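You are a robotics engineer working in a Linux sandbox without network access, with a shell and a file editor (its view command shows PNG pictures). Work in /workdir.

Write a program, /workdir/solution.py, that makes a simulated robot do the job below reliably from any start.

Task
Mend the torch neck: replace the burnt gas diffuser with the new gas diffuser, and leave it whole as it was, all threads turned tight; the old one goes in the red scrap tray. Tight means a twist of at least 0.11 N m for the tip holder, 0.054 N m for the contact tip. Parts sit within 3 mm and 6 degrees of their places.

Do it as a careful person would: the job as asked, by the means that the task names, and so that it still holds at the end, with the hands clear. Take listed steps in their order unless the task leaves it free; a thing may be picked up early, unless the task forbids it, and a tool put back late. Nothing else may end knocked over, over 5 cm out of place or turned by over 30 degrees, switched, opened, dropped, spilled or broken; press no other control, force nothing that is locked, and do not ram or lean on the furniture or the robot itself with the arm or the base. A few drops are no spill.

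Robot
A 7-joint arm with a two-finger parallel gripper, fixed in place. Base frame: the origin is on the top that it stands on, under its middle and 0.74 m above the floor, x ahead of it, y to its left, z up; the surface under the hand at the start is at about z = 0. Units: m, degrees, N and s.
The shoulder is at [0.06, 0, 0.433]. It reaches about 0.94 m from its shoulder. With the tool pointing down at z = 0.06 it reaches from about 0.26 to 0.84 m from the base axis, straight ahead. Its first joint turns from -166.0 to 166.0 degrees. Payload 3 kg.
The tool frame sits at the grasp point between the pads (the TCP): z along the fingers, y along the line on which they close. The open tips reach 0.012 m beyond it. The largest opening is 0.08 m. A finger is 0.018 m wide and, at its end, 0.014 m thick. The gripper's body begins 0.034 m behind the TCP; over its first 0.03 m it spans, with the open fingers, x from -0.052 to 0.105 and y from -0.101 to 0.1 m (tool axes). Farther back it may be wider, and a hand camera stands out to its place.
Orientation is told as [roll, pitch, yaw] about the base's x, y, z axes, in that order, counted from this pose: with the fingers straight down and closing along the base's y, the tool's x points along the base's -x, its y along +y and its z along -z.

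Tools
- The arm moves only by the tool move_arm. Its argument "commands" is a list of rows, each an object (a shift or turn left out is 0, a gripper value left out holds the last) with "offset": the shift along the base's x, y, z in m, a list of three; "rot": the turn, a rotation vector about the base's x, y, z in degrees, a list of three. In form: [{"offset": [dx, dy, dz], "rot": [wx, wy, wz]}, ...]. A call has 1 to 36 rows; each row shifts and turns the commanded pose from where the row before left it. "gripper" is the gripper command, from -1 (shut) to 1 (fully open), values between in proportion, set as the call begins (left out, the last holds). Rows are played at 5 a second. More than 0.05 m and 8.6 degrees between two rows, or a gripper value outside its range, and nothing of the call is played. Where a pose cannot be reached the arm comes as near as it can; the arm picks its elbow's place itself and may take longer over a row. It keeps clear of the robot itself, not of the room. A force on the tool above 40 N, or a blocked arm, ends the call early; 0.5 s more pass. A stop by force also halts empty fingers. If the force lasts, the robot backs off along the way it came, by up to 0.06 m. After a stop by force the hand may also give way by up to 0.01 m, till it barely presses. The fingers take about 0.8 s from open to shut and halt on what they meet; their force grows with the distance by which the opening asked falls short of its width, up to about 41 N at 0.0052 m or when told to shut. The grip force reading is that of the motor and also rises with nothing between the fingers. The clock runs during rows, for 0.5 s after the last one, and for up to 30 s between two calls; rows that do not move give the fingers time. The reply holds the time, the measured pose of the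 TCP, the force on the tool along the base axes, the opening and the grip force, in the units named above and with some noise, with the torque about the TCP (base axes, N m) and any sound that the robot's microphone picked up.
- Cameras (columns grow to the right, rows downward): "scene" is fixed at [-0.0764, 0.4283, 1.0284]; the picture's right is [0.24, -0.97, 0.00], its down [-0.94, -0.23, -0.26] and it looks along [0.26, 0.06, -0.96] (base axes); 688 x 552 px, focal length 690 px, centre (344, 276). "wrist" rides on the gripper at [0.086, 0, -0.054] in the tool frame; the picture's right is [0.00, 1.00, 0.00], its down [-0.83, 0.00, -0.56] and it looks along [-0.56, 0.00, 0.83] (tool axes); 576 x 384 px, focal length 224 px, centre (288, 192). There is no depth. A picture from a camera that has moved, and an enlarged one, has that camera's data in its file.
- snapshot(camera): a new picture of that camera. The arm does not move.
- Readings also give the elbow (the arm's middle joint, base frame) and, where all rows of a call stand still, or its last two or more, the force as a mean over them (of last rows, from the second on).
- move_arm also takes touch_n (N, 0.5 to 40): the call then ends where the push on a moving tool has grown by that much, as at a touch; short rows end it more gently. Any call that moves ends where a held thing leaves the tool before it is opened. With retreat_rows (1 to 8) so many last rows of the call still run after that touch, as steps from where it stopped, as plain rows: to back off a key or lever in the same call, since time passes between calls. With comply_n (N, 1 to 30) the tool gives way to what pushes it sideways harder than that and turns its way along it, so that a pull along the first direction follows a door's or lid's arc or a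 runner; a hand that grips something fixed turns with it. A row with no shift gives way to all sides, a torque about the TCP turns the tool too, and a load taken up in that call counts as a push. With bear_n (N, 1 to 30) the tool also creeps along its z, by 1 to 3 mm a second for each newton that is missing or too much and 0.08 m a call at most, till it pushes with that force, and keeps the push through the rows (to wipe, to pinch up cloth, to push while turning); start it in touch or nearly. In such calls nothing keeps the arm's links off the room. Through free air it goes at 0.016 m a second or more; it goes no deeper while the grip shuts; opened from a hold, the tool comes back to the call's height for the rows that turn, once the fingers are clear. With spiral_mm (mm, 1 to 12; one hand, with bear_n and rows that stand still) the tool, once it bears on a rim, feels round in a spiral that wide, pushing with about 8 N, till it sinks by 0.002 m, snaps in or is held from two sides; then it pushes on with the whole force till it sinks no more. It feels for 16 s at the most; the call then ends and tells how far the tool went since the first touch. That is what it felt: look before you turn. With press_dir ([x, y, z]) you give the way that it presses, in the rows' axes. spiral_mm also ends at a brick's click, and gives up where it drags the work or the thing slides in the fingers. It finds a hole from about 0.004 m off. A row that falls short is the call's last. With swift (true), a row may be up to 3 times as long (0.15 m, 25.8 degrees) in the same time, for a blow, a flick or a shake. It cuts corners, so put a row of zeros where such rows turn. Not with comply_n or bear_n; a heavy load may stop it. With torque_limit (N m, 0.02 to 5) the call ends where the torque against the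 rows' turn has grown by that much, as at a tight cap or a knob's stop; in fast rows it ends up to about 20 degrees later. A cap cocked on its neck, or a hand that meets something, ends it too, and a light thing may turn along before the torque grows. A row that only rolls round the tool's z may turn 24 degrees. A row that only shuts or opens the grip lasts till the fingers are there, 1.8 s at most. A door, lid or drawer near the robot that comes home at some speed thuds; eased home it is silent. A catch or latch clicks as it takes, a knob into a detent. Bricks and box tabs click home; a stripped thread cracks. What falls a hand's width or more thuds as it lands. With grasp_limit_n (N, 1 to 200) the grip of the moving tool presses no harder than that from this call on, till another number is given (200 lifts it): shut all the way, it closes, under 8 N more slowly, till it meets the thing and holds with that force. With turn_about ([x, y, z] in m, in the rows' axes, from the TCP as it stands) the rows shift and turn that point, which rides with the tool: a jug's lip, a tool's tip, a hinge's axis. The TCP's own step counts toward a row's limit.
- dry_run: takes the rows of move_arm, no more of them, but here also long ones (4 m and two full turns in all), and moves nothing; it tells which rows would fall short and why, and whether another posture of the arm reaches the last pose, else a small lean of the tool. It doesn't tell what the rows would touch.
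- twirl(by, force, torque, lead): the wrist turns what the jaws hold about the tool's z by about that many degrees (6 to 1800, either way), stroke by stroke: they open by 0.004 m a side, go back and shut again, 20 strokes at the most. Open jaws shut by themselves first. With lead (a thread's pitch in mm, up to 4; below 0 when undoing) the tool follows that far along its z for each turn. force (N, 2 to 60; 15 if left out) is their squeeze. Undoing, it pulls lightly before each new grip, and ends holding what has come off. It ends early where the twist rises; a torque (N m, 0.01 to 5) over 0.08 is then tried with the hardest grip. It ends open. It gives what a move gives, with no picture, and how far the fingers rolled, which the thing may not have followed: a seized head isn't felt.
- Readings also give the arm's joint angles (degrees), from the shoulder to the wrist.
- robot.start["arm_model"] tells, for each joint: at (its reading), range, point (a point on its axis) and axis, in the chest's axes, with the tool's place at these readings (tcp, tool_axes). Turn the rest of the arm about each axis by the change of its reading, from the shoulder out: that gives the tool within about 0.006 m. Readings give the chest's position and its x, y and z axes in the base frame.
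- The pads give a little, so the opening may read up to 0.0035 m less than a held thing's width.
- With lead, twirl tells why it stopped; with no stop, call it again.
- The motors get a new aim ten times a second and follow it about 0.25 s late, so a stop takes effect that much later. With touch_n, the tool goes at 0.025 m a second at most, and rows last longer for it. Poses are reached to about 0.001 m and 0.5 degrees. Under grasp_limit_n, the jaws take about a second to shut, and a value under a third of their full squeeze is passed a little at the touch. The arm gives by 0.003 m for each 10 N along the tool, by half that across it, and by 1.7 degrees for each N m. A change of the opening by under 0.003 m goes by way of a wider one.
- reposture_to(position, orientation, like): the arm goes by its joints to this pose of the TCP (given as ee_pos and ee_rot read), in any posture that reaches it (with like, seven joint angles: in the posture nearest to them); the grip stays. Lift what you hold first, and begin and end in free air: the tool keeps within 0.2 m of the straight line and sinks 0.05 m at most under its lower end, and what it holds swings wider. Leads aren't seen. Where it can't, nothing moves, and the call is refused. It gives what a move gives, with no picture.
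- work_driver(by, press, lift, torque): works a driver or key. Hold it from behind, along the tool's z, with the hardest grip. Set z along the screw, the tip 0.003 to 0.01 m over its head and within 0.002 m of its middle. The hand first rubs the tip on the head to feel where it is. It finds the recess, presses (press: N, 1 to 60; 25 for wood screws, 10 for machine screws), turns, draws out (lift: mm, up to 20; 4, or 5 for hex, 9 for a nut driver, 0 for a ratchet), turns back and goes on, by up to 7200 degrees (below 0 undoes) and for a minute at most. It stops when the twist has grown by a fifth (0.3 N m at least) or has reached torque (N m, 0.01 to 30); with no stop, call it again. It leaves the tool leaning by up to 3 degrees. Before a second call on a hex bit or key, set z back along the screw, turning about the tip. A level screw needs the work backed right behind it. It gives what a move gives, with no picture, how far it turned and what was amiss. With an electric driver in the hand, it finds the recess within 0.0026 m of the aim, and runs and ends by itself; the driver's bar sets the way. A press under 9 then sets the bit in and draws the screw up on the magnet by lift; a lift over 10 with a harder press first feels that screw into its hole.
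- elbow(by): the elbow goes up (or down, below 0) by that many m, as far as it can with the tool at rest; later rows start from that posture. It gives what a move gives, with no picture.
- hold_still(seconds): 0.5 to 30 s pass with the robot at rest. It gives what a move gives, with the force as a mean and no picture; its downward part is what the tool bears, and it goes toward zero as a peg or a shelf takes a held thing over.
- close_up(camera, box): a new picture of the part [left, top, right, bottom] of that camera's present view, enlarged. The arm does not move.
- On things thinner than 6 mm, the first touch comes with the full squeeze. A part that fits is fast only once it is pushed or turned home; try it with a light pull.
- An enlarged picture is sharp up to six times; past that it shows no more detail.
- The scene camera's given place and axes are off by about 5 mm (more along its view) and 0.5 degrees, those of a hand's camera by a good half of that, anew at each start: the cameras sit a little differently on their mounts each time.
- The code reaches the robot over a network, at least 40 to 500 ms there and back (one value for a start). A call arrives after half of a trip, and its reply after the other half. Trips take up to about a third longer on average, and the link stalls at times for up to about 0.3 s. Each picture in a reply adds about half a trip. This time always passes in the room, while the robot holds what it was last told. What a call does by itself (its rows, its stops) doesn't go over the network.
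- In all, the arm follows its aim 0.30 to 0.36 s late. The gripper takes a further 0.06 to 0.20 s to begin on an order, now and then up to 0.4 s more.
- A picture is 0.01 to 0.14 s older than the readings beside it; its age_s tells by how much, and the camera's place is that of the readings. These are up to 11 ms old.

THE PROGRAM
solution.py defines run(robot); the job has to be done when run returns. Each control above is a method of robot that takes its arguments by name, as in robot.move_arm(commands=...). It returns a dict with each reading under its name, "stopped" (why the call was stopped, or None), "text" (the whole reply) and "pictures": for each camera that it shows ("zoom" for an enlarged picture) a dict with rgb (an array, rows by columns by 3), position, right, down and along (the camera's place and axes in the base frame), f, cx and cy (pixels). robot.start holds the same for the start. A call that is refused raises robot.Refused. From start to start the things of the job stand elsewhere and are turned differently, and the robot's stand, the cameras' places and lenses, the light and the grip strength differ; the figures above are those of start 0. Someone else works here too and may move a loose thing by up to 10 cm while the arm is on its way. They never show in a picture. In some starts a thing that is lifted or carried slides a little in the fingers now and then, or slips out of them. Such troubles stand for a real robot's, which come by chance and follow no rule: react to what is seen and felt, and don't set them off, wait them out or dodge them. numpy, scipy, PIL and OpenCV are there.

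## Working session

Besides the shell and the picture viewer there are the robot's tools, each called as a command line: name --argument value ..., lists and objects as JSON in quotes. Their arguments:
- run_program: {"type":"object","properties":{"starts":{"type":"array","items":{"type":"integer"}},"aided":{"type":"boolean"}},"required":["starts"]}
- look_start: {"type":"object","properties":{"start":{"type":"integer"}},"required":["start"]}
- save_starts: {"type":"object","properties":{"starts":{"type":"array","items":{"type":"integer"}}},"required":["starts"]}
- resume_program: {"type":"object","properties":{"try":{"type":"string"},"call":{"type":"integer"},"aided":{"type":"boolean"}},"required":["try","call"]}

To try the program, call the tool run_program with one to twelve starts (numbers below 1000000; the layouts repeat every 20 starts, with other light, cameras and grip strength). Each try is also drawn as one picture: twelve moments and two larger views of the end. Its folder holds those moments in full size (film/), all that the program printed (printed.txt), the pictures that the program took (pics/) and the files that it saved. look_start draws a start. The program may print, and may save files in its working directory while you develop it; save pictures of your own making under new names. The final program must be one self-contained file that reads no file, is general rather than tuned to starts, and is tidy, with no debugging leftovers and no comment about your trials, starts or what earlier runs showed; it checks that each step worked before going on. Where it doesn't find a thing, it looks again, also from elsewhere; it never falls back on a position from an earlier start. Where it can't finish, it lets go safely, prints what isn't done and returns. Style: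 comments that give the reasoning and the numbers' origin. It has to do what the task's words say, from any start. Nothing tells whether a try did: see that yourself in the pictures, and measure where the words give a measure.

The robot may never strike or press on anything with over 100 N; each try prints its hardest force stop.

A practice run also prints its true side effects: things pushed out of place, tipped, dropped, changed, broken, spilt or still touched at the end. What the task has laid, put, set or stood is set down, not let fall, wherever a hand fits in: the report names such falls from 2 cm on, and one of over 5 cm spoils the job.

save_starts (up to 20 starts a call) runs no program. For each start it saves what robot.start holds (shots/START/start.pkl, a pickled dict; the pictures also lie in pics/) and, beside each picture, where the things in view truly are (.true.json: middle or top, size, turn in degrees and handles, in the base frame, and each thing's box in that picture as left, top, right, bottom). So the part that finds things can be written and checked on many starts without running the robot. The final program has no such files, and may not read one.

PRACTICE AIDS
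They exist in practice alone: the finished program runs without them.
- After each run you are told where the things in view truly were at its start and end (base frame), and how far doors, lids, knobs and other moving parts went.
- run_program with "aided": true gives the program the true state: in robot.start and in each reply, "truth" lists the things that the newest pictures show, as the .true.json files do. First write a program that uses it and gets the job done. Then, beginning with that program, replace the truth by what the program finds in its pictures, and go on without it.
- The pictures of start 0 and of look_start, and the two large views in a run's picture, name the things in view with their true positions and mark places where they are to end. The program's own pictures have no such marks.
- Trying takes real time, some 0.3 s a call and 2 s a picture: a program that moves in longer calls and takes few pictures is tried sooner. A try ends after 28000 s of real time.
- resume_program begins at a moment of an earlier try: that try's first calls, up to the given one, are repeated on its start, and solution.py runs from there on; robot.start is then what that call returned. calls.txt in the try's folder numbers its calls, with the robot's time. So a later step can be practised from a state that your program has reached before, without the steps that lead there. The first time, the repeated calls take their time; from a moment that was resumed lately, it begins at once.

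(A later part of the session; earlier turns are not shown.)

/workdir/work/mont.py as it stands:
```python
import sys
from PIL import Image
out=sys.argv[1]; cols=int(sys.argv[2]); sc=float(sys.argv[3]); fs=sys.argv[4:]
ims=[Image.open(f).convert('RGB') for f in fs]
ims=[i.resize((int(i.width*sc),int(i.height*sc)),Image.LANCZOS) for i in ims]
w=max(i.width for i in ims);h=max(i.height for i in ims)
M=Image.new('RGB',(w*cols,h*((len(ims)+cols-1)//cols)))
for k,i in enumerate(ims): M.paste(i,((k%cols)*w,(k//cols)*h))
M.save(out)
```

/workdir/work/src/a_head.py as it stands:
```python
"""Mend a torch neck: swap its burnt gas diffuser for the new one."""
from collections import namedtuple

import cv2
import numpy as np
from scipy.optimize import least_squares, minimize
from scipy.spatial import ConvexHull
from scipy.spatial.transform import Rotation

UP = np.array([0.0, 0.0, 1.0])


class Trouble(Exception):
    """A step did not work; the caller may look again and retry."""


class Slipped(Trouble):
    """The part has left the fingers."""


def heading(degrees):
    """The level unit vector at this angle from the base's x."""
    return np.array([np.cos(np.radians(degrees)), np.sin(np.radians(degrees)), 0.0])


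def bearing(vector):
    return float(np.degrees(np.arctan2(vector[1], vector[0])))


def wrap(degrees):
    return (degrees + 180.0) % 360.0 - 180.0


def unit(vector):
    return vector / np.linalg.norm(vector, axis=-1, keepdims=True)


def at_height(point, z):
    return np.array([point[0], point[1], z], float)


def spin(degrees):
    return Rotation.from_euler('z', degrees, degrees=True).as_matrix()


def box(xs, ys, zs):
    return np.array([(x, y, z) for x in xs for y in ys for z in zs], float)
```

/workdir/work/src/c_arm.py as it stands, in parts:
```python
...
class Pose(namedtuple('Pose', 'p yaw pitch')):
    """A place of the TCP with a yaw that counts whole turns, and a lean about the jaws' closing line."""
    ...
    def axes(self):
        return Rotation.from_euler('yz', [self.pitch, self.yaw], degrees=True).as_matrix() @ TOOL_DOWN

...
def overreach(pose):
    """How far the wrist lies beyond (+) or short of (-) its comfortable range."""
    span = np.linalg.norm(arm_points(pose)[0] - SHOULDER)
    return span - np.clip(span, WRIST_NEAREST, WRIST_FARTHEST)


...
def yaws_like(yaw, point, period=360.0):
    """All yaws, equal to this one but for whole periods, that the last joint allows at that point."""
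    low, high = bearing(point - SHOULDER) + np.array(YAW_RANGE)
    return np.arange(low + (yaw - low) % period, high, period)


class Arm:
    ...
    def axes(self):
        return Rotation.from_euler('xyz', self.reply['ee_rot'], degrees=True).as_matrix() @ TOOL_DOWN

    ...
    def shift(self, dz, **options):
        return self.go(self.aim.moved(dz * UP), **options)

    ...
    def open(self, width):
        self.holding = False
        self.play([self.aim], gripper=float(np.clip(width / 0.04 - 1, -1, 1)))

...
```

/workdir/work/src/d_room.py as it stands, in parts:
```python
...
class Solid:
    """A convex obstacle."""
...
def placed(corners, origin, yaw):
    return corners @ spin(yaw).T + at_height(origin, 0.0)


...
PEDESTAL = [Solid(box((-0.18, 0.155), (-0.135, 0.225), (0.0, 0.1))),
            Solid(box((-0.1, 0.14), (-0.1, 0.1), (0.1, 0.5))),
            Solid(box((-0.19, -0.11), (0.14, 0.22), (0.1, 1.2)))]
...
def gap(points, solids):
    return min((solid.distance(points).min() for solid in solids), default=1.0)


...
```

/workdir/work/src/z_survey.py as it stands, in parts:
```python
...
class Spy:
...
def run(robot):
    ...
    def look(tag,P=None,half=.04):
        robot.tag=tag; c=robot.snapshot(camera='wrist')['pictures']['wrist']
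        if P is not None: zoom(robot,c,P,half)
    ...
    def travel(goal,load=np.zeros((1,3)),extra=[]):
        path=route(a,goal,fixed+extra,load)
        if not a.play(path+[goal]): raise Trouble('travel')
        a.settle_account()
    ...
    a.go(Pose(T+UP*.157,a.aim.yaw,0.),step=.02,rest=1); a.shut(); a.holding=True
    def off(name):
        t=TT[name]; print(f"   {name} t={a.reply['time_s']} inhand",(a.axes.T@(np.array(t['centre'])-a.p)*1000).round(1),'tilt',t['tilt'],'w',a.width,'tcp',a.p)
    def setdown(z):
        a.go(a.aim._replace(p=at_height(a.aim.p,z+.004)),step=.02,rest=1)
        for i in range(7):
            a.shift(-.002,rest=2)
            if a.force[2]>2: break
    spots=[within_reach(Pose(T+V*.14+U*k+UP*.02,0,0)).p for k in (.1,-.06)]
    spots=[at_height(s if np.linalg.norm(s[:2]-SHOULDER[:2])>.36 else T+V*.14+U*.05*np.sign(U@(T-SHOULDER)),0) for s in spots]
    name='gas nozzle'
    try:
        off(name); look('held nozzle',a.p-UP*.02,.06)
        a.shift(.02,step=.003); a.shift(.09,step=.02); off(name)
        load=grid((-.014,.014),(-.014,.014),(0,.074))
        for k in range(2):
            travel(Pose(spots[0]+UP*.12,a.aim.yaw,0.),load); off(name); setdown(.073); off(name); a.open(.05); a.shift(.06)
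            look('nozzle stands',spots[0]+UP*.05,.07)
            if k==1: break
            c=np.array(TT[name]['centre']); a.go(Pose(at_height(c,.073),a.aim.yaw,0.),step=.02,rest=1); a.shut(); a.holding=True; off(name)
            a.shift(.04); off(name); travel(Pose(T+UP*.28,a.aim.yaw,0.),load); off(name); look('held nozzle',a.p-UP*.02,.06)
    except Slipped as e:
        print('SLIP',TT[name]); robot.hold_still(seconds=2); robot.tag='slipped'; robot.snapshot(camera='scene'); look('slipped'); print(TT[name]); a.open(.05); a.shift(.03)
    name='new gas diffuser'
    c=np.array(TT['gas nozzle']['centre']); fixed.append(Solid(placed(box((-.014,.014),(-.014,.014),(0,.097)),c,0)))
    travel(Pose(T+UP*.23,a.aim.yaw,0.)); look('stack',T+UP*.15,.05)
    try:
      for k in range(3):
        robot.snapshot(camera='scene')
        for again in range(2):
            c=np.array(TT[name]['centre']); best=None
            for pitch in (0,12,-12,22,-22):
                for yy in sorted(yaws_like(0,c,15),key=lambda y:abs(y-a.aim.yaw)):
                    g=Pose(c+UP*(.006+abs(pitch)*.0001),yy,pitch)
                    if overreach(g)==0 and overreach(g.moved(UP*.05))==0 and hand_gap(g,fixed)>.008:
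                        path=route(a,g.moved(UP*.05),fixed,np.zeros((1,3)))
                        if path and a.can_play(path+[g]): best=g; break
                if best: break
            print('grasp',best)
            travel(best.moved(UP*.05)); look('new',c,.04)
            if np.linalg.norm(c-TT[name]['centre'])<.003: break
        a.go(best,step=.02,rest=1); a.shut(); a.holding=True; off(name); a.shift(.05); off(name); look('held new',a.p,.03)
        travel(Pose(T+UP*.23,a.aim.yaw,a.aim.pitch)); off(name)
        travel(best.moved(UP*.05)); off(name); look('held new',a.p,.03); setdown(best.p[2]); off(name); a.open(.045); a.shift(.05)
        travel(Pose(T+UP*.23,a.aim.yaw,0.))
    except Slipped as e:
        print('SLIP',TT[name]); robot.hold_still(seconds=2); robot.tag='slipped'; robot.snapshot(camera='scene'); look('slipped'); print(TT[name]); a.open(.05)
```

View /workdir/work/a.png

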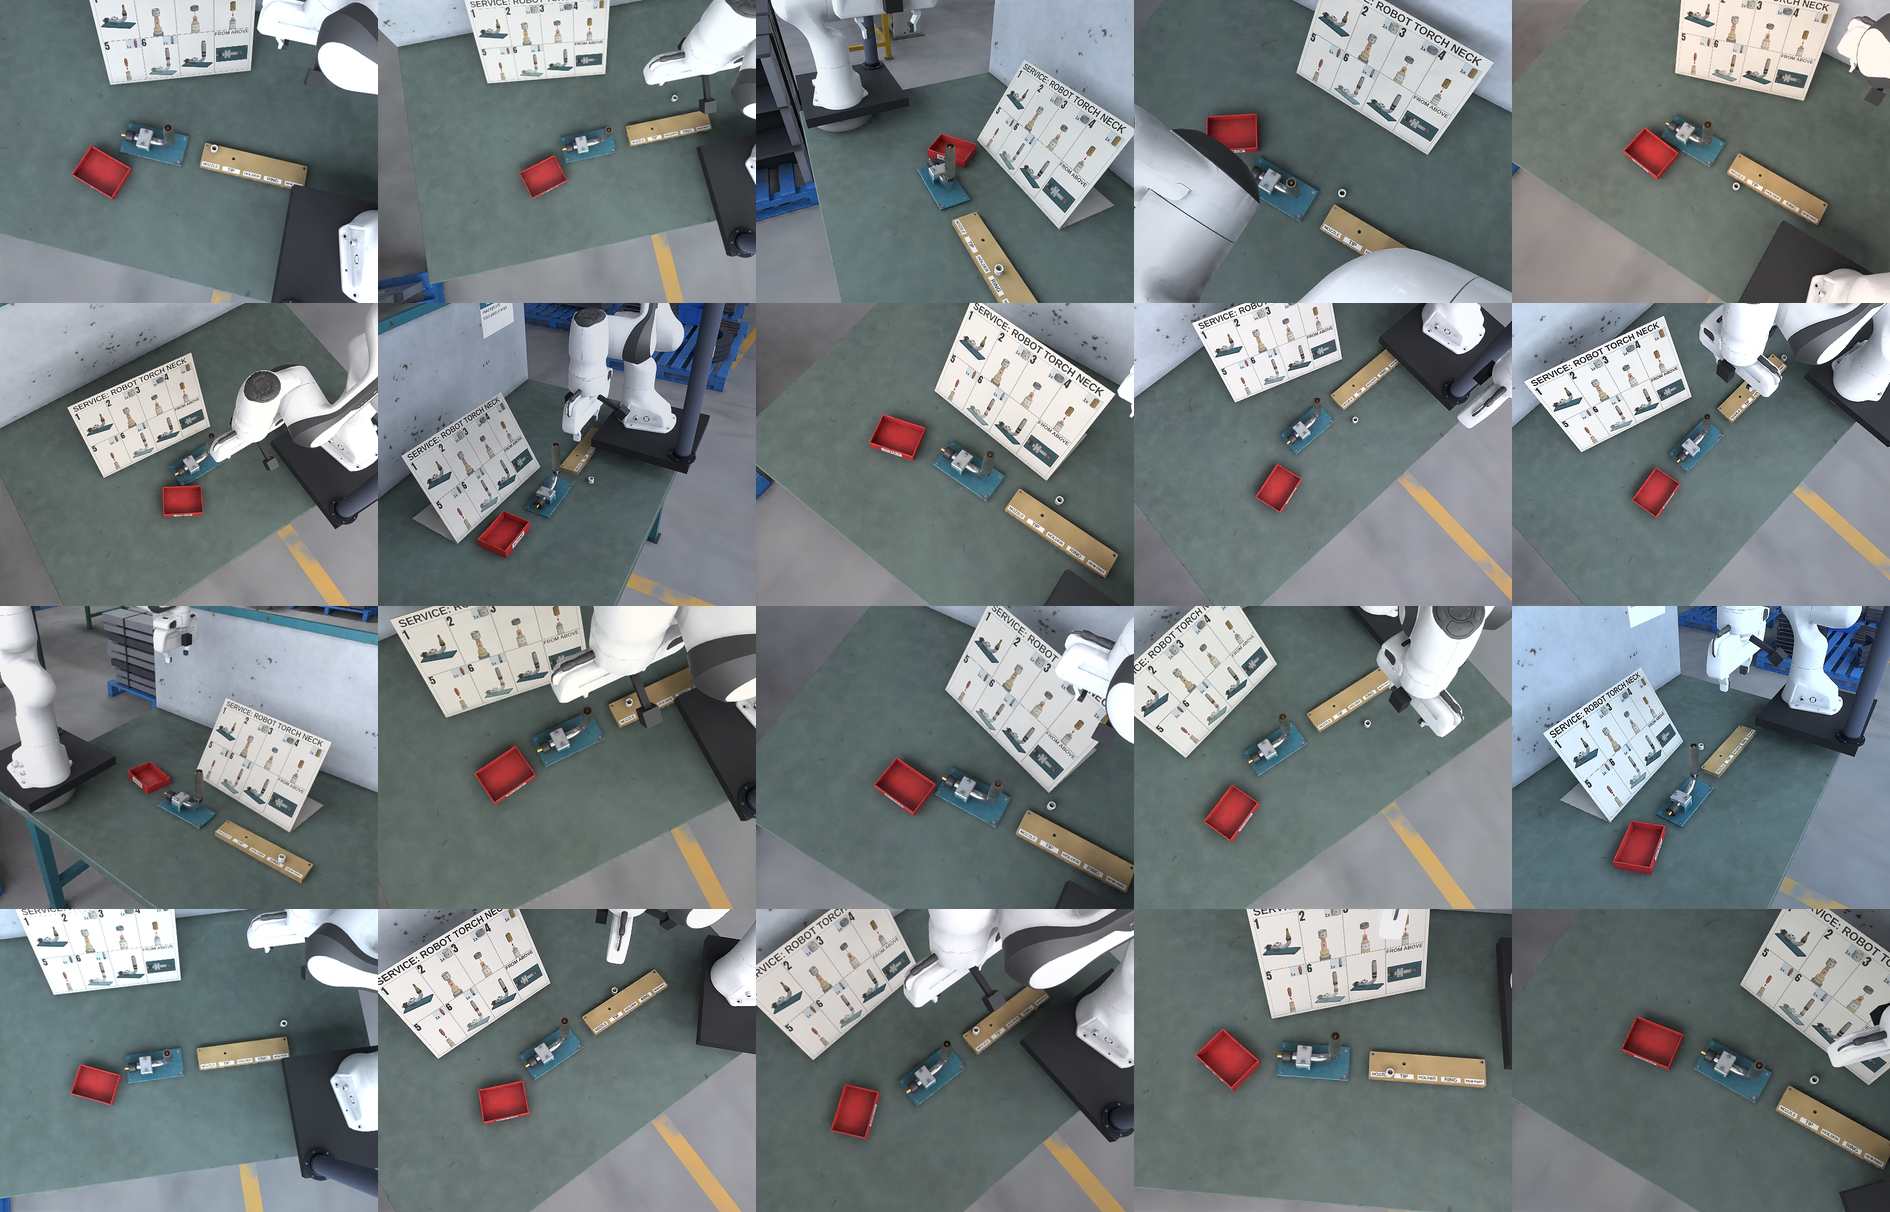

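```bash
cd /workdir && python - <<'E'
s=open('work/src/z_survey.py').read()
old=s[s.index("    spots=[within_reach"):s.index("    name='gas nozzle'")]
new='''    tray=np.array(TT['red scrap tray']['top']); nd=np.array(TT['new gas diffuser']['centre']) if 'new gas diffuser' in TT else T
    fixed.append(Solid(placed(box((-.065,.065),(-.048,.048),(0,.03)),tray,TT['red scrap tray']['yaw'])))
    cand=[T+V*v+U*k for v in (.12,.14,.16,.18) for k in np.arange(-.2,.25,.02)]
    cand=[s for s in cand if gap(s[None]+UP*.003,fixed+PEDESTAL)>.06 and np.linalg.norm((s-nd)[:2])>.13 and overreach(Pose(s+UP*.07,0,0))==0 and overreach(Pose(s+UP*.27,0,0))==0]
    spots=[min(cand,key=lambda s:np.linalg.norm(s-T))]
'''
s=s.replace(old,new)
s=s.replace("""        for k in range(2):
            travel(Pose(spots[0]+UP*.12,a.aim.yaw,0.),load)""","""        for k in range(2):
            yy=min(yaws_like(a.aim.yaw,spots[0],15),key=lambda y:abs(y-a.aim.yaw))
            travel(Pose(spots[0]+UP*.12,yy,0.),load)""")
s=s.replace("robot.snapshot(camera='scene'); look('slipped'); print(TT[name]); a.open(.05); a.shift(.03)","robot.snapshot(camera='scene'); look('slipped'); print(TT[name]); a.open(.05); a.shift(.03); return")
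s=s.replace("print('SLIP',TT[name]);","print('SLIP',TT[name],a.reply['text']);")
s=s.replace("""        t=TT[name]; print(f"   {name} t={a.reply['time_s']} inhand",(a.axes.T@(np.array(t['centre'])-a.p)*1000).round(1),'tilt',t['tilt'],'w',a.width,'tcp',a.p)""","""        t=TT[name]; print(f"{name[:3]} {a.reply['time_s']}",(a.axes.T@(np.array(t['centre'])-a.p)*1000).round(1),t['tilt'],a.width,end=' | ')""")
s=s.replace("            print('grasp',best)\n","")
open('work/src/z_survey.py','w').write(s)
E
cat work/src/a_head.py work/src/c_arm.py work/src/d_room.py work/src/z_survey.py > solution.py; python -c "import ast;ast.parse(open('/workdir/solution.py').read())"
```

```text
(no output)
```

run_program --starts '[3,4,5,6,8,9,10,11,12,13,14,15]' --aided true

```text
start 3: the program ran to its end; ended at 92 s after 75 calls; force stops 2, the hardest at 40 N; side effects: none; picture: runs/022_start3/film.png
truly, at the start (base frame, m): new gas diffuser middle [0.26, 0.357, 0.008], turned -111.0 degrees; contact tip middle [0.19, 0.45, 0.161], turned -90.0 degrees; gas nozzle middle [0.19, 0.45, 0.133], turned -90.0 degrees; red scrap tray top [0.249, 0.681, 0.004], turned -55.0 degrees
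truly, at the end (base frame, m): new gas diffuser middle [0.237, 0.353, 0.008], turned -102.0 degrees; spatter ring middle [0.19, 0.45, 0.121], turned -90.0 degrees; tip holder middle [0.19, 0.45, 0.138], turned -90.0 degrees; contact tip middle [0.19, 0.45, 0.161], turned -90.0 degrees; gas nozzle middle [0.071, 0.448, 0.049], turned -88.0 degrees; burnt gas diffuser middle [0.19, 0.45, 0.108], turned -90.0 degrees; red scrap tray top [0.249, 0.681, 0.004], turned -55.0 degrees; leaflet middle [0.572, 0.421, 0.133], turned -94.0 degrees; scrap tray middle [0.249, 0.681, 0.015], turned -55.0 degrees
gas 20.2 [ 0.1 -0.1 24.1] 0 0.0268 |   ! move_arm 22.8 [0.1903, 0.45, 0.1759] 0.0268 None pop []
gas 24.6 [ 0.  -0.4 24.6] 0 0.0267 | gas 27.3 [ 0.  -0.  24.7] 0 0.0267 | gas 33.0 [-0.3  0.  24.5] 0 0.0267 | gas 39.2 [ 0.6 -0.8 24.6] 1 0.0265 | gas 40.2 [ 0.7 -0.7 25.2] 1 0.0265 | gas 43.1 [ 0.8 -0.8 24.7] 1 0.0265 | gas 46.2 [ 0.2 -0.5 24.4] 1 0.0265 | gas 50.5 [ 0.5 -0.4 24.7] 1 0.0265 |   ! move_arm 62.0 [0.2599, 0.3579, 0.0278] 0.0497 stopped in row 4: the force on the tool passed its limit at 40 N (the readings are from after the stop); the commanded pose is now the measured one None []
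new 63.6 [ 2.8 -0.1 19.8] 0 0.0173 | new 64.8 [ 3.1 -0.2 19.3] 1 0.0174 | new 67.7 [ 2.4  0.4 20.4] 1 0.0174 | new 70.2 [ 2.7 -0.4 20.1] 0 0.0174 | new 73.6 [ 3.3 -0.2 17.9] 0 0.0174 |   ! move_arm 84.1 [0.2601, 0.3592, 0.0277] 0.0453 stopped in row 4: the force on the tool passed its limit at 40 N (the readings are from after the stop); the commanded pose is now the measured one None []
new 85.8 [ 4.3  0.1 19.1] 1 0.0175 |    MOVED new gas diffuser [0.26, 0.359, 0.008] [0.237, 0.353, 0.008] 0 tcp [0.2593, 0.3596, 0.075] 87.2
  ! move_arm 87.2 [0.2593, 0.3596, 0.075] 0.0 stopped in row 2: the held thing left the tool; the commanded pose is now the measured one None []
SLIP {'name': 'new gas diffuser', 'centre': [0.237, 0.353, 0.008], 'size': [0.019, 0.019, 0.016], 'yaw': -102.0, 'tilt': 0, 'foot_top_z': [0.0, 0.016]} time_s: 87.2
ee_pos: [0.2593, 0.3596, 0.075]
ee_rot: [-0.3, -12.2, 90.1]
force: [-0.7, 0.6, -0.1]
ft_torque: [-0.03, 0.01, 0.03]
grip_width: 0.0
grip_force: 29.6
joint angles: [42.9, 34.4, 15.6, 152.3, 7.4, -16.0, -42.2]
elbow: [0.2231, 0.1813, 0.6465]
joints allow a turn about the tool's z of: [230.0, -250.0]
chest position: [-0.0001, -0.0, 0.4331]
chest axes: [[1.0, 0.0, 0.0], [0.0, 1.0, 0.0], [0.0, 0.0, 1.0]]
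stops so far: 2, the hardest at 40 N
stopped in row 2: the held thing left the tool; the commanded pose is now the measured one
{'name': 'new gas diffuser', 'centre': [0.237, 0.353, 0.008], 'size': [0.019, 0.019, 0.016], 'yaw': -102.0, 'tilt': 0, 'foot_top_z': [0.0, 0.016]}

start 4: the program ran to its end; ended at 36 s after 24 calls; force stops 0; side effects: none; picture: runs/022_start4/film.png
truly, at the start (base frame, m): new gas diffuser middle [0.184, 0.366, 0.008], turned -53.0 degrees; contact tip middle [0.24, 0.5, 0.161], turned -90.0 degrees; gas nozzle middle [0.24, 0.5, 0.133], turned -90.0 degrees; red scrap tray top [0.138, 0.629, 0.004], turned -97.0 degrees
truly, at the end (base frame, m): new gas diffuser middle [0.184, 0.366, 0.008], turned -53.0 degrees; spatter ring middle [0.24, 0.5, 0.121], turned -90.0 degrees; tip holder middle [0.24, 0.5, 0.138], turned -90.0 degrees; contact tip middle [0.24, 0.5, 0.161], turned -90.0 degrees; gas nozzle middle [0.05, 0.542, 0.014], turned -124.0 degrees; burnt gas diffuser middle [0.24, 0.5, 0.108], turned -90.0 degrees; red scrap tray top [0.138, 0.629, 0.004], turned -97.0 degrees; scrap tray middle [0.138, 0.629, 0.015], turned -97.0 degrees; leaflet middle [0.566, 0.553, 0.133], turned -72.0 degrees
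gas 22.2 [-1.4  0.2 23. ] 0 0.0266 |   ! move_arm 25.1 [0.2399, 0.4984, 0.1768] 0.0266 None pop []
gas 26.9 [-1.3 -0.2 23.5] 1 0.0266 |    MOVED gas nozzle [0.24, 0.498, 0.244] [0.05, 0.542, 0.014] 90 tcp [0.1197, 0.4998, 0.1217] 29.9
  ! move_arm 29.9 [0.1197, 0.4998, 0.1217] 0.0003 stopped in row 9: the held thing left the tool; the commanded pose is now the measured one thud []
SLIP {'name': 'gas nozzle', 'centre': [0.05, 0.542, 0.014], 'size': [0.027, 0.027, 0.097], 'yaw': -124.0, 'tilt': 90, 'foot_top_z': [-0.006, 0.033]} time_s: 29.9
ee_pos: [0.1197, 0.4998, 0.1217]
ee_rot: [-0.1, 0.0, 25.3]
force: [-0.8, 0.1, -0.6]
ft_torque: [0.01, 0.03, 0.01]
grip_width: 0.0003
grip_force: 28.9
joint angles: [69.5, 29.3, 11.1, 133.8, -17.7, 18.3, 70.8]
elbow: [0.1251, 0.2186, 0.6679]
joints allow a turn about the tool's z of: [100.0, -310.0]
chest position: [-0.0, -0.0, 0.4329]
chest axes: [[1.0, 0.0, 0.0], [0.0, 1.0, 0.0], [0.0, 0.0, 1.0]]
heard: thud
stopped in row 9: the held thing left the tool; the commanded pose is now the measured one
{'name': 'gas nozzle', 'centre': [0.05, 0.542, 0.014], 'size': [0.027, 0.027, 0.097], 'yaw': -124.0, 'tilt': 90, 'foot_top_z': [-0.006, 0.033]}

start 5: the program ran to its end; ended at 141 s after 111 calls; force stops 0; side effects: none; picture: runs/022_start5/film.png
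truly, at the start (base frame, m): new gas diffuser middle [0.347, 0.147, 0.008], turned -20.0 degrees; contact tip middle [0.24, 0.4, 0.161], turned -90.0 degrees; gas nozzle middle [0.24, 0.4, 0.133], turned -90.0 degrees; red scrap tray top [0.15, 0.565, 0.004], turned -119.0 degrees; scrap tray middle [0.15, 0.565, 0.015], turned -119.0 degrees
truly, at the end (base frame, m): new gas diffuser middle [0.321, 0.096, 0.008], turned -19.0 degrees; spatter ring middle [0.24, 0.4, 0.121], turned -90.0 degrees; tip holder middle [0.24, 0.4, 0.138], turned -90.0 degrees; contact tip middle [0.24, 0.4, 0.161], turned -90.0 degrees; gas nozzle middle [0.121, 0.401, 0.049], turned -86.0 degrees; burnt gas diffuser middle [0.24, 0.4, 0.108], turned -90.0 degrees; red scrap tray top [0.15, 0.565, 0.004], turned -119.0 degrees; leaflet middle [0.448, 0.533, 0.133], turned -94.0 degrees; scrap tray middle [0.15, 0.565, 0.015], turned -119.0 degrees
gas 20.1 [-0.2  0.1 23.7] 0 0.026 |   ! move_arm 22.8 [0.2397, 0.4001, 0.1767] 0.0263 None pop []
gas 24.6 [-0.5  0.3 24.2] 1 0.0263 | gas 27.2 [ 0.2  0.3 24.3] 1 0.0263 | gas 33.0 [-0.7  0.3 23.5] 1 0.0263 | gas 39.4 [-0.3 -0.2 23.9] 0 0.0258 | gas 40.3 [-0.6  0.6 24.4] 0 0.0258 | gas 43.2 [-0.6  0.2 24.3] 0 0.0258 | gas 46.3 [-0.3 -0.5 24.6] 0 0.0261 | gas 52.0 [-1.1 -0.1 23.7] 0 0.026 | new 64.9 [-0.3 -0.3  5.4] 0 0.018 | new 66.0 [-0.4 -0.7  5.4] 0 0.018 | new 69.8 [0.1 0.3 5.8] 0 0.018 | new 72.8 [-0.3  0.2  5.7] 0 0.018 | new 79.0 [-0.7  0.1  5.5] 0 0.018 | new 92.3 [0.  0.3 5.1] 0 0.0181 | new 93.5 [ 0.3 -0.3  5.7] 0 0.0181 | new 97.2 [0.6 0.4 4.8] 0 0.0181 | new 100.4 [0.6 0.4 5. ] 0 0.0181 | new 106.5 [ 0.9 -0.3  5.2] 0 0.0181 |    MOVED new gas diffuser [0.347, 0.147, 0.008] [0.321, 0.096, 0.008] 0 tcp [0.3469, 0.1484, 0.0649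] 116.2
new 121.6 [0.  0.3 7. ] 0 0.0183 | new 122.8 [ 0.1 -0.1  6.4] 0 0.0183 | new 126.7 [-0.2 -0.4  6.4] 0 0.0183 | new 130.0 [-0.7 -0.1  6.6] 0 0.0183 | new 134.9 [-0.1  0.2  6.9] 0 0.0183 |

start 6: the program crashed; ended at 144 s after 93 calls; force stops 0; side effects: none; picture: runs/022_start6/film.png
truly, at the start (base frame, m): new gas diffuser middle [0.098, 0.32, 0.008], turned 176.0 degrees; gas nozzle middle [0.19, 0.4, 0.133], turned -90.0 degrees; red scrap tray top [0.226, 0.663, 0.004], turned -91.0 degrees; scrap tray middle [0.226, 0.663, 0.015], turned -91.0 degrees
truly, at the end (base frame, m): new gas diffuser middle [0.074, 0.391, 0.008], turned 176.0 degrees; spatter ring middle [0.19, 0.4, 0.121], turned -90.0 degrees; tip holder middle [0.19, 0.4, 0.138], turned -90.0 degrees; contact tip middle [0.19, 0.4, 0.161], turned -90.0 degrees; gas nozzle middle [0.07, 0.46, 0.049], turned -90.0 degrees; burnt gas diffuser middle [0.19, 0.4, 0.108], turned -90.0 degrees; red scrap tray top [0.226, 0.663, 0.004], turned -91.0 degrees; leaflet middle [0.409, 0.531, 0.133], turned -96.0 degrees; scrap tray middle [0.226, 0.663, 0.015], turned -91.0 degrees
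gas 24.0 [-0.9 -0.  22.9] 0 0.0267 |   ! move_arm 27.4 [0.1891, 0.3994, 0.1757] 0.0267 None pop []
gas 29.5 [-0.5 -0.4 23.4] 0 0.0267 | gas 32.6 [-1.2 -0.3 22.9] 0 0.0267 | gas 39.2 [-0.6 -0.1 22.6] 0 0.0267 | gas 47.0 [-1.4  0.2 22.8] 0 0.0266 | gas 48.2 [-0.8 -0.3 23.2] 0 0.0266 | gas 51.3 [-1.2 -0.2 23.2] 0 0.0266 | gas 54.9 [-1.3 -0.2 23.2] 0 0.0266 | gas 63.1 [-0.8 -0.4 22.8] 0 0.0266 |    MOVED new gas diffuser [0.098, 0.32, 0.008] [0.08, 0.374, 0.008] 0 tcp [0.0966, 0.3182, 0.067] 81.2
   MOVED new gas diffuser [0.08, 0.374, 0.008] [0.075, 0.388, 0.008] 0 tcp [0.0966, 0.3182, 0.067] 81.2
new 89.5 [-2.4 -0.2  9.8] 0 0.0175 | new 90.9 [-2.2  0.3  9.6] 0 0.0175 | new 94.8 [-1.5 -0.4 10.1] 0 0.0175 | new 97.5 [-1.5 -0.3  9.7] 0 0.0175 | new 105.2 [-2.3 -0.1 10. ] 0 0.0175 | new 120.9 [-2.9 -0.4  8.4] 0 0.0178 | new 122.3 [-2.5 -0.3  8.8] 0 0.0178 | new 126.2 [-2.6  0.5  8.4] 0 0.0178 | new 129.0 [-2.6 -0.5  8.4] 0 0.0178 | new 136.6 [-2.7  0.1  8.4] 0 0.0178 | Traceback (most recent call last):
  File "<frozen runpy>", line 203, in _run_module_as_main
  File "<frozen runpy>", line 88, in _run_code
  File "solution.py", line 387, in run
    travel(best.moved(UP*.05)); look('new',c,.04)
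           ^^^^^^^^^^
AttributeError: 'NoneType' object has no attribute 'moved'

start 8: the program crashed; ended at 3 s after 1 calls; force stops 0; side effects: none; picture: runs/022_start8/film.png
truly, at the start (base frame, m): new gas diffuser middle [0.0, 0.455, 0.008], turned 132.0 degrees; contact tip middle [0.09, 0.55, 0.161], turned -90.0 degrees; gas nozzle middle [0.09, 0.55, 0.133], turned -90.0 degrees; red scrap tray top [-0.007, 0.809, 0.004], turned -73.0 degrees
truly, at the end (base frame, m): new gas diffuser middle [0.0, 0.455, 0.008], turned 132.0 degrees; contact tip middle [0.09, 0.55, 0.161], turned -90.0 degrees; gas nozzle middle [0.09, 0.55, 0.133], turned -90.0 degrees; red scrap tray top [-0.007, 0.809, 0.004], turned -73.0 degrees
  ! move_arm 3.2 [-0.1238, 0.4094, 0.4183] 0.0796 None None ["out of reach, approached as far as the arm can: row 4 (row 4: the arm would meet the robot's body; short by 0.028 m and 3.0 degrees)"]
Traceback (most recent call last):
  File "solution.py", line 342, in run
    travel(Pose(T+U*0+UP*.40,y,34.)); look('survey'); robot.snapshot(camera='scene')
    ~~~~~~^^^^^^^^^^^^^^^^^^^^^^^^^^
  File "solution.py", line 337, in travel
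    if not a.play(path+[goal]): raise Trouble('travel')
                                ^^^^^^^^^^^^^^^^^^^^^^^
<run_path>.Trouble: travel

start 9: the program ran to its end; ended at 52 s after 36 calls; force stops 0; side effects: none; picture: runs/022_start9/film.png
truly, at the start (base frame, m): new gas diffuser middle [0.103, -0.236, 0.008], turned -95.0 degrees; contact tip middle [0.5, -0.24, 0.161], turned 180.0 degrees; gas nozzle middle [0.5, -0.24, 0.133], turned 180.0 degrees; red scrap tray top [0.755, -0.219, 0.004], turned -170.0 degrees
truly, at the end (base frame, m): new gas diffuser middle [0.103, -0.236, 0.008], turned -95.0 degrees; spatter ring middle [0.5, -0.24, 0.121], turned 180.0 degrees; tip holder middle [0.5, -0.24, 0.138], turned 180.0 degrees; contact tip middle [0.5, -0.24, 0.161], turned 180.0 degrees; gas nozzle middle [0.48, -0.126, 0.049], turned -171.0 degrees; burnt gas diffuser middle [0.5, -0.24, 0.108], turned 180.0 degrees; red scrap tray top [0.755, -0.219, 0.004], turned -170.0 degrees; scrap tray middle [0.755, -0.219, 0.015], turned -170.0 degrees; leaflet middle [0.607, -0.527, 0.133], turned 162.0 degrees
gas 22.9 [ 0.4 -0.6 25.5] 1 0.0259 |   ! move_arm 25.8 [0.4996, -0.2409, 0.1777] 0.0259 None pop []
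gas 27.7 [ 0.1 -0.3 26.2] 1 0.0259 | gas 30.4 [ 0.7  0.4 26.2] 0 0.0259 | gas 36.5 [ 0.6 -0.2 25.6] 1 0.0259 | gas 43.8 [ 0.2  0.3 25.2] 1 0.026 | gas 44.8 [ -0.3 -23.   64.7] 4 0.0131 |   ! move_arm 46.0 [0.4982, -0.1202, 0.1141] 0.0002 stopped in row 1: the held thing left the tool; the commanded pose is now the measured one None []
SLIP {'name': 'gas nozzle', 'centre': [0.479, -0.126, 0.049], 'size': [0.027, 0.027, 0.097], 'yaw': -171.0, 'tilt': 0, 'foot_top_z': [0.0, 0.097]} time_s: 46.0
ee_pos: [0.4982, -0.1202, 0.1141]
ee_rot: [0.0, 0.1, -73.6]
force: [-0.1, -0.5, -0.8]
ft_torque: [-0.03, 0.04, 0.01]
grip_width: 0.0002
grip_force: 30.9
joint angles: [10.5, 28.2, -19.2, 141.0, 37.0, 15.1, 31.0]
elbow: [0.2768, 0.0134, 0.6725]
joints allow a turn about the tool's z of: [110.0, -310.0]
chest position: [-0.0001, -0.0001, 0.433]
chest axes: [[1.0, 0.0, 0.0], [0.0, 1.0, 0.0], [0.0, 0.0, 1.0]]
stopped in row 1: the held thing left the tool; the commanded pose is now the measured one
{'name': 'gas nozzle', 'centre': [0.48, -0.126, 0.049], 'size': [0.027, 0.027, 0.097], 'yaw': -171.0, 'tilt': 0, 'foot_top_z': [0.0, 0.097]}

start 10: the program ran to its end; ended at 132 s after 108 calls; force stops 0; side effects: none; picture: runs/022_start10/film.png
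truly, at the start (base frame, m): new gas diffuser middle [0.804, 0.232, 0.022], turned -51.0 degrees; gas nozzle middle [0.5, 0.24, 0.133], turned 0.0 degrees; red scrap tray top [0.24, 0.282, 0.004], turned -13.0 degrees
truly, at the end (base frame, m): new gas diffuser middle [0.806, 0.235, 0.022], turned -48.0 degrees; spatter ring middle [0.5, 0.24, 0.121], turned 0.0 degrees; tip holder middle [0.5, 0.24, 0.138], turned 0.0 degrees; contact tip middle [0.5, 0.24, 0.161], turned 0.0 degrees; gas nozzle middle [0.502, 0.121, 0.049], turned -2.0 degrees; burnt gas diffuser middle [0.5, 0.24, 0.108], turned 0.0 degrees; red scrap tray top [0.24, 0.282, 0.004], turned -13.0 degrees; leaflet middle [0.567, 0.482, 0.133], turned -7.0 degrees; scrap tray middle [0.24, 0.282, 0.015], turned -13.0 degrees
gas 19.6 [ 0.5  0.  25.3] 1 0.0257 |   ! move_arm 22.0 [0.5009, 0.24, 0.1777] 0.0257 None pop []
gas 23.8 [ 0.3  0.1 25.3] 1 0.0257 | gas 25.9 [ 1.7 -0.3 25.3] 2 0.0257 | gas 31.5 [ 0.8  0.4 24.9] 2 0.0257 | gas 37.5 [ 0.2 -0.2 25.3] 0 0.0258 | gas 38.4 [-0.7 -0.2 26.2] 0 0.0258 | gas 40.6 [-0.4 -0.1 26.1] 0 0.0258 | gas 43.2 [-0.3 -0.6 26.3] 0 0.0258 | gas 48.6 [-0.   0.6 25.4] 0 0.0258 | new 63.7 [-3.  -0.2  8.2] 1 0.0177 | new 64.8 [-2.8  0.2  8.2] 0 0.0177 | new 67.9 [-3.6  0.5  7.6] 0 0.0177 | new 70.8 [-3.   0.   7.5] 0 0.0177 | new 75.2 [-3.  -0.1  8.2] 0 0.0177 | new 86.8 [-2.1  0.4  7.1] 0 0.0179 | new 88.0 [-2.   0.3  7. ] 0 0.0179 | new 91.2 [-2.4 -0.1  7.1] 0 0.0179 | new 94.1 [-1.8 -0.3  7.3] 0 0.0179 | new 101.3 [-1.6 -0.4  7.1] 0 0.0179 | new 113.5 [-1.9  0.3  9. ] 0 0.0176 | new 114.6 [-0.8 -0.   9.3] 0 0.0176 | new 117.8 [-0.9  0.2  8.8] 0 0.0176 | new 120.6 [-1.7 -0.1  9.1] 0 0.0176 | new 126.5 [-1.2  0.3  9.2] 0 0.0176 |

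start 11: the program ran to its end; ended at 143 s after 106 calls; force stops 0; side effects: none; picture: runs/022_start11/film.png
truly, at the start (base frame, m): new gas diffuser middle [0.204, 0.309, 0.022], turned 162.0 degrees; contact tip middle [0.19, 0.45, 0.161], turned -90.0 degrees; gas nozzle middle [0.19, 0.45, 0.133], turned -90.0 degrees; red scrap tray top [0.17, 0.692, 0.004], turned -81.0 degrees
truly, at the end (base frame, m): new gas diffuser middle [0.204, 0.309, 0.022], turned 164.0 degrees; spatter ring middle [0.19, 0.45, 0.121], turned -90.0 degrees; tip holder middle [0.19, 0.45, 0.138], turned -90.0 degrees; contact tip middle [0.19, 0.45, 0.161], turned -90.0 degrees; gas nozzle middle [0.07, 0.449, 0.049], turned -90.0 degrees; burnt gas diffuser middle [0.19, 0.45, 0.108], turned -90.0 degrees; red scrap tray top [0.17, 0.692, 0.004], turned -81.0 degrees; leaflet middle [0.461, 0.557, 0.133], turned -97.0 degrees; scrap tray middle [0.17, 0.692, 0.015], turned -81.0 degrees
gas 22.0 [-0.8 -0.4 23.5] 0 0.0266 |   ! move_arm 25.1 [0.1897, 0.45, 0.1761] 0.0266 None pop []
gas 27.0 [-0.6  0.1 24. ] 1 0.0266 | gas 29.8 [-0.1 -0.4 23.5] 1 0.0266 | gas 36.0 [-0.8 -0.2 23.3] 1 0.0266 | gas 43.6 [ 0.2 -0.  23.6] 0 0.0265 | gas 44.7 [ 0.5 -0.  23.5] 0 0.0265 | gas 47.8 [ 0.4  0.5 24. ] 0 0.0265 | gas 51.3 [ 0.7 -0.1 23.6] 0 0.0265 | gas 57.5 [ 0.5 -0.3 23.4] 0 0.0265 | new 72.1 [0.3 0.2 5.9] 0 0.0178 | new 73.4 [ 0.4 -0.1  5.8] 0 0.0178 | new 76.8 [-0.1 -0.3  5.7] 0 0.0178 | new 79.4 [0.1 0.5 5.9] 0 0.0178 | new 84.8 [-0.   0.5  5.9] 0 0.0178 | new 97.3 [ 0.1 -0.3  5.4] 0 0.0179 | new 98.6 [ 0.2 -0.4  5.7] 0 0.0179 | new 102.0 [ 0.6 -0.2  5.3] 0 0.0179 | new 104.6 [0.1 0.4 5.3] 0 0.0179 | new 111.5 [ 0.5 -0.4  5.5] 0 0.0179 | new 124.5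 [ 1.1 -0.6  6.5] 0 0.0178 | new 125.8 [1.7 0.2 6.7] 0 0.0178 | new 129.2 [ 1.5 -0.   5.9] 0 0.0178 | new 131.9 [ 1.7 -0.   7.2] 0 0.0178 | new 137.4 [1.5 0.1 7.7] 0 0.0178 |

start 12: the program ran to its end; ended at 175 s after 108 calls; force stops 2, the hardest at 40 N; side effects: none; picture: runs/022_start12/film.png
truly, at the start (base frame, m): new gas diffuser middle [0.316, 0.31, 0.008], turned 99.0 degrees; contact tip middle [0.24, 0.45, 0.161], turned -90.0 degrees; gas nozzle middle [0.24, 0.45, 0.133], turned -90.0 degrees; red scrap tray top [0.174, 0.666, 0.004], turned -96.0 degrees; leaflet middle [0.508, 0.494, 0.133], turned -110.0 degrees
truly, at the end (base frame, m): new gas diffuser middle [0.316, 0.313, 0.008], turned 99.0 degrees; spatter ring middle [0.24, 0.45, 0.121], turned -90.0 degrees; tip holder middle [0.24, 0.45, 0.138], turned -90.0 degrees; contact tip middle [0.24, 0.45, 0.161], turned -90.0 degrees; gas nozzle middle [0.122, 0.451, 0.049], turned -82.0 degrees; burnt gas diffuser middle [0.24, 0.45, 0.108], turned -90.0 degrees; red scrap tray top [0.174, 0.666, 0.004], turned -96.0 degrees; leaflet middle [0.508, 0.494, 0.133], turned -110.0 degrees; scrap tray middle [0.174, 0.666, 0.015], turned -96.0 degrees
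gas 25.4 [ 1.  -0.8 23.3] 2 0.0264 |   ! move_arm 29.2 [0.2399, 0.451, 0.1769] 0.0264 None pop []
gas 31.3 [ 0.4 -0.2 24.1] 1 0.026 | gas 34.3 [ 0.8  0.2 23.8] 1 0.026 | gas 41.2 [ 1.3 -0.1 23.6] 1 0.026 | gas 49.7 [-1.6 -0.1 23.3] 1 0.026 | gas 51.0 [-1.4 -0.  23.7] 1 0.026 | gas 54.1 [-2.  -0.5 23.6] 1 0.026 | gas 58.4 [-1.8 -0.2 23.9] 1 0.026 | gas 67.0 [-2.  -1.  23.4] 1 0.026 | new 85.3 [0.  0.2 5.8] 0 0.0179 | new 87.8 [0.5 0.5 6. ] 0 0.0179 | new 92.4 [-0.2  0.6  5.5] 0 0.0179 | new 95.6 [-0.   0.   5.1] 0 0.0179 | new 103.0 [-0.2  0.3  5.7] 0 0.0179 |   ! move_arm 118.3 [0.3171, 0.3116, 0.0125] 0.0322 stopped in row 1: the force on the tool passed its limit at 40 N (the readings are from after the stop); the commanded pose is now the measured one None []
new 118.3 [0.2 0.4 4.5] 0 0.0322 | new 119.8 [-0.4  1.1 56.2] 0 0.0322 | new 124.4 [-112.3 -114.5  224.7] 0 0.0322 | new 127.4 [ 0.5  4.9 54.2] 0 0.0322 | new 135.7 [0.8 3.  4.4] 0 0.0321 |   ! move_arm 137.0 [0.3173, 0.3081, 0.0124] 0.036 stopped in row 1: the force on the tool passed its limit at 40 N (the readings are from after the stop); the commanded pose is now the measured one None []
new 150.8 [ 1.2 -0.2  6. ] 0 0.0183 | new 152.3 [1.4 0.  5.7] 0 0.0183 | new 156.9 [ 1.8 -0.1  6. ] 0 0.0183 | new 160.0 [1.6 0.3 5.3] 0 0.0183 | new 168.3 [1.6 0.5 5.9] 0 0.0183 |

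start 13: the program ran to its end; ended at 126 s after 108 calls; force stops 0; side effects: none; picture: runs/022_start13/film.png
truly, at the start (base frame, m): new gas diffuser middle [0.321, 0.309, 0.008], turned 162.0 degrees; contact tip middle [0.55, 0.21, 0.161], turned 180.0 degrees; gas nozzle middle [0.55, 0.21, 0.133], turned 180.0 degrees; red scrap tray top [0.809, 0.308, 0.004], turned -159.0 degrees
truly, at the end (base frame, m): new gas diffuser middle [0.321, 0.312, 0.008], turned 161.0 degrees; spatter ring middle [0.55, 0.21, 0.121], turned 180.0 degrees; tip holder middle [0.55, 0.21, 0.138], turned 180.0 degrees; contact tip middle [0.55, 0.21, 0.161], turned 180.0 degrees; gas nozzle middle [0.55, 0.33, 0.049], turned 179.0 degrees; burnt gas diffuser middle [0.55, 0.21, 0.108], turned 180.0 degrees; red scrap tray top [0.809, 0.308, 0.004], turned -159.0 degrees; leaflet middle [0.665, -0.069, 0.133], turned -164.0 degrees; scrap tray middle [0.809, 0.308, 0.015], turned -159.0 degrees
gas 19.2 [-0.5 -0.2 24.2] 0 0.0263 |   ! move_arm 21.7 [0.5502, 0.2109, 0.1773] 0.0262 None pop []
gas 23.4 [-0.4  0.1 24.4] 1 0.0262 | gas 25.7 [-0.9  0.4 24.3] 1 0.0262 | gas 31.1 [-0.9  0.1 24.1] 0 0.0262 | gas 37.2 [ 0.5 -0.4 24.9] 0 0.0265 | gas 38.1 [-0.2 -0.2 25.3] 0 0.0265 | gas 40.4 [ 0.5 -0.5 25.9] 0 0.0265 | gas 42.9 [ 0.7 -0.  25. ] 0 0.0265 | gas 48.4 [ 0.4  0.2 24.8] 0 0.0265 | new 60.2 [ 0.2 -0.3  5. ] 0 0.0181 | new 61.3 [-0.1  0.4  5.2] 0 0.0181 | new 64.2 [0.4 0.  4.7] 0 0.0181 | new 66.8 [-0.1 -0.2  4.5] 0 0.0181 | new 72.6 [-0.2  0.4  4.9] 0 0.0181 | new 84.1 [0.9 0.3 5.4] 0 0.018 | new 85.4 [0.9 0.1 5.3] 0 0.018 | new 88.4 [ 0.5 -0.2  5.1] 0 0.018 | new 91.0 [ 1.  -0.2  5.4] 0 0.018 | new 96.8 [0.9 0.1 5.2] 0 0.018 | new 108.4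 [-0.8 -0.2  5.8] 0 0.0181 | new 109.5 [-0.6 -0.2  5.6] 0 0.0181 | new 112.5 [-0.6 -0.3  6.2] 0 0.0181 | new 115.1 [-1.2  0.1  5.9] 0 0.0181 | new 120.9 [-1.1  0.4  5.9] 0 0.0181 |

start 14: the program ran to its end; ended at 139 s after 109 calls; force stops 1, the hardest at 40 N; side effects: none; picture: runs/022_start14/film.png
truly, at the start (base frame, m): new gas diffuser middle [0.287, 0.358, 0.008], turned -121.0 degrees; contact tip middle [0.19, 0.55, 0.161], turned -90.0 degrees; gas nozzle middle [0.19, 0.55, 0.133], turned -90.0 degrees; red scrap tray top [0.196, 0.803, 0.004], turned -69.0 degrees
truly, at the end (base frame, m): new gas diffuser middle [0.286, 0.359, 0.008], turned -121.0 degrees; spatter ring middle [0.19, 0.55, 0.121], turned -90.0 degrees; tip holder middle [0.19, 0.55, 0.138], turned -90.0 degrees; contact tip middle [0.19, 0.55, 0.161], turned -90.0 degrees; gas nozzle middle [0.07, 0.551, 0.049], turned -90.0 degrees; burnt gas diffuser middle [0.19, 0.55, 0.108], turned -90.0 degrees; red scrap tray top [0.196, 0.803, 0.004], turned -69.0 degrees; leaflet middle [0.44, 0.578, 0.133], turned -85.0 degrees; scrap tray middle [0.196, 0.803, 0.015], turned -69.0 degrees
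gas 20.5 [-1.   0.5 23.9] 0 0.0265 |   ! move_arm 23.1 [0.1896, 0.5496, 0.1765] 0.0265 None pop []
gas 24.9 [-1.6  0.3 23.7] 0 0.0265 | gas 27.6 [-1.3  0.2 24. ] 0 0.0265 | gas 33.3 [-1.5 -0.1 23.9] 0 0.0265 | gas 39.6 [-1.5  0.1 23.4] 1 0.0268 | gas 40.5 [-0.8  0.5 23.6] 0 0.0268 | gas 43.4 [-0.9  0.7 24.2] 1 0.0268 | gas 46.5 [-1.3  0.4 23.3] 1 0.0268 | gas 53.5 [-1.3 -0.  23.5] 0 0.0268 | new 67.2 [-0.5 -0.1  5.5] 0 0.0181 | new 68.4 [-0.4  0.6  5.1] 0 0.0181 | new 71.8 [-0.1  0.   6. ] 0 0.0181 | new 74.7 [-0.9  0.3  4.9] 0 0.0181 | new 80.9 [ 0.3 -0.5  5.6] 0 0.0181 | new 93.5 [-0.7 -0.1  5.6] 0 0.0184 | new 94.7 [-0.5 -0.3  5.3] 0 0.0184 | new 98.2 [-1.2  0.3  5.7] 0 0.0184 | new 101.4 [-1.1  0.3  5.4] 0 0.0184 | new 107.5 [-0.7  0.5  5.6] 0 0.0184 | new 120.2 [-0.6 -0.6  5.2] 0 0.0182 | new 121.4 [-0.8 -0.   5.5] 0 0.0182 | new 124.8 [-0.9 -0.6  5.3] 0 0.0182 | new 127.7 [-1.1  0.1  4.9] 0 0.0182 | new 133.8 [-0.9  0.   5.4] 0 0.0182 |   ! move_arm 135.0 [0.285, 0.3587, 0.0126] 0.0451 stopped in row 1: the force on the tool passed its limit at 40 N (the readings are from after the stop); the commanded pose is now the measured one None []

start 15: the program ran to its end; ended at 140 s after 108 calls; force stops 0; side effects: none; picture: runs/022_start15/film.png
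truly, at the start (base frame, m): new gas diffuser middle [0.27, 0.17, 0.008], turned -29.0 degrees; contact tip middle [0.19, 0.55, 0.161], turned -90.0 degrees; gas nozzle middle [0.19, 0.55, 0.133], turned -90.0 degrees; red scrap tray top [0.152, 0.786, 0.004], turned -113.0 degrees
truly, at the end (base frame, m): new gas diffuser middle [0.272, 0.169, 0.008], turned -29.0 degrees; spatter ring middle [0.19, 0.55, 0.121], turned -90.0 degrees; tip holder middle [0.19, 0.55, 0.138], turned -90.0 degrees; contact tip middle [0.19, 0.55, 0.161], turned -90.0 degrees; gas nozzle middle [0.07, 0.55, 0.049], turned -90.0 degrees; burnt gas diffuser middle [0.19, 0.55, 0.108], turned -90.0 degrees; red scrap tray top [0.152, 0.786, 0.004], turned -113.0 degrees; scrap tray middle [0.152, 0.786, 0.015], turned -113.0 degrees; leaflet middle [0.561, 0.689, 0.133], turned -91.0 degrees
gas 20.2 [ 0.9  0.3 25.2] 0 0.0264 |   ! move_arm 22.7 [0.1912, 0.5494, 0.1778] 0.0264 None pop []
gas 24.5 [ 0.4  0.5 25.9] 0 0.0264 | gas 27.1 [ 0.6 -0.3 25.1] 0 0.0264 | gas 32.7 [ 1.   0.1 24.9] 0 0.0264 | gas 38.7 [ 0.6  0.6 25.1] 0 0.0267 | gas 39.7 [ 0.6  0.6 25.1] 0 0.0267 | gas 42.5 [ 0.3 -0.1 24.8] 0 0.0267 | gas 45.5 [ 0.6  0.1 25.6] 0 0.0267 | gas 51.0 [ 0.5  0.1 24.9] 0 0.0267 | new 63.6 [ 1.3 -0.2  6.7] 0 0.018 | new 64.8 [1.1 0.2 6. ] 0 0.018 | new 68.4 [0.8 0.  6.7] 0 0.018 | new 72.0 [1.2 0.4 7.1] 0 0.018 | new 77.8 [1.5 0.  6.6] 0 0.018 | new 91.2 [ 0.5 -0.   6.5] 0 0.0184 | new 92.4 [ 0.6 -0.3  6.7] 0 0.0184 | new 96.1 [0.2 0.4 6.8] 0 0.0184 | new 99.7 [0.4 0.1 6.3] 0 0.0184 | new 105.5 [ 0.5 -0.3  6.7] 0 0.0184 | new 119.2 [0.  0.1 6.7] 0 0.0181 | new 120.3 [0.6 0.2 6.6] 0 0.0181 | new 124.0 [ 0.6 -0.1  6.6] 0 0.0181 | new 127.7 [-0.3 -0.2  6.1] 0 0.0181 | new 133.5 [-0.4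 -0.   6.5] 0 0.0181 |
```

```bash
cd /workdir
ls runs/022_start4/pics | grep png; python work/mont.py work/a.png 3 1 runs/022_start4/pics/002_wrist.png runs/022_start4/pics/003_scene.png runs/022_start4/pics/006_zoom.png runs/022_start4/pics/018_zoom.png runs/022_start4/pics/023_scene.png runs/022_start4/pics/024_wrist.png 2>&1 | tail -1
```

```text
000_scene.png
000_wrist.png
002_wrist.png
003_scene.png
005_wrist.png
006_zoom.png
009_wrist.png
010_zoom.png
013_wrist.png
014_zoom.png
017_wrist.png
018_zoom.png
025_scene.png
026_wrist.png
FileNotFoundError: [Errno 2] No such file or directory: 'runs/022_start4/pics/023_scene.png'
```

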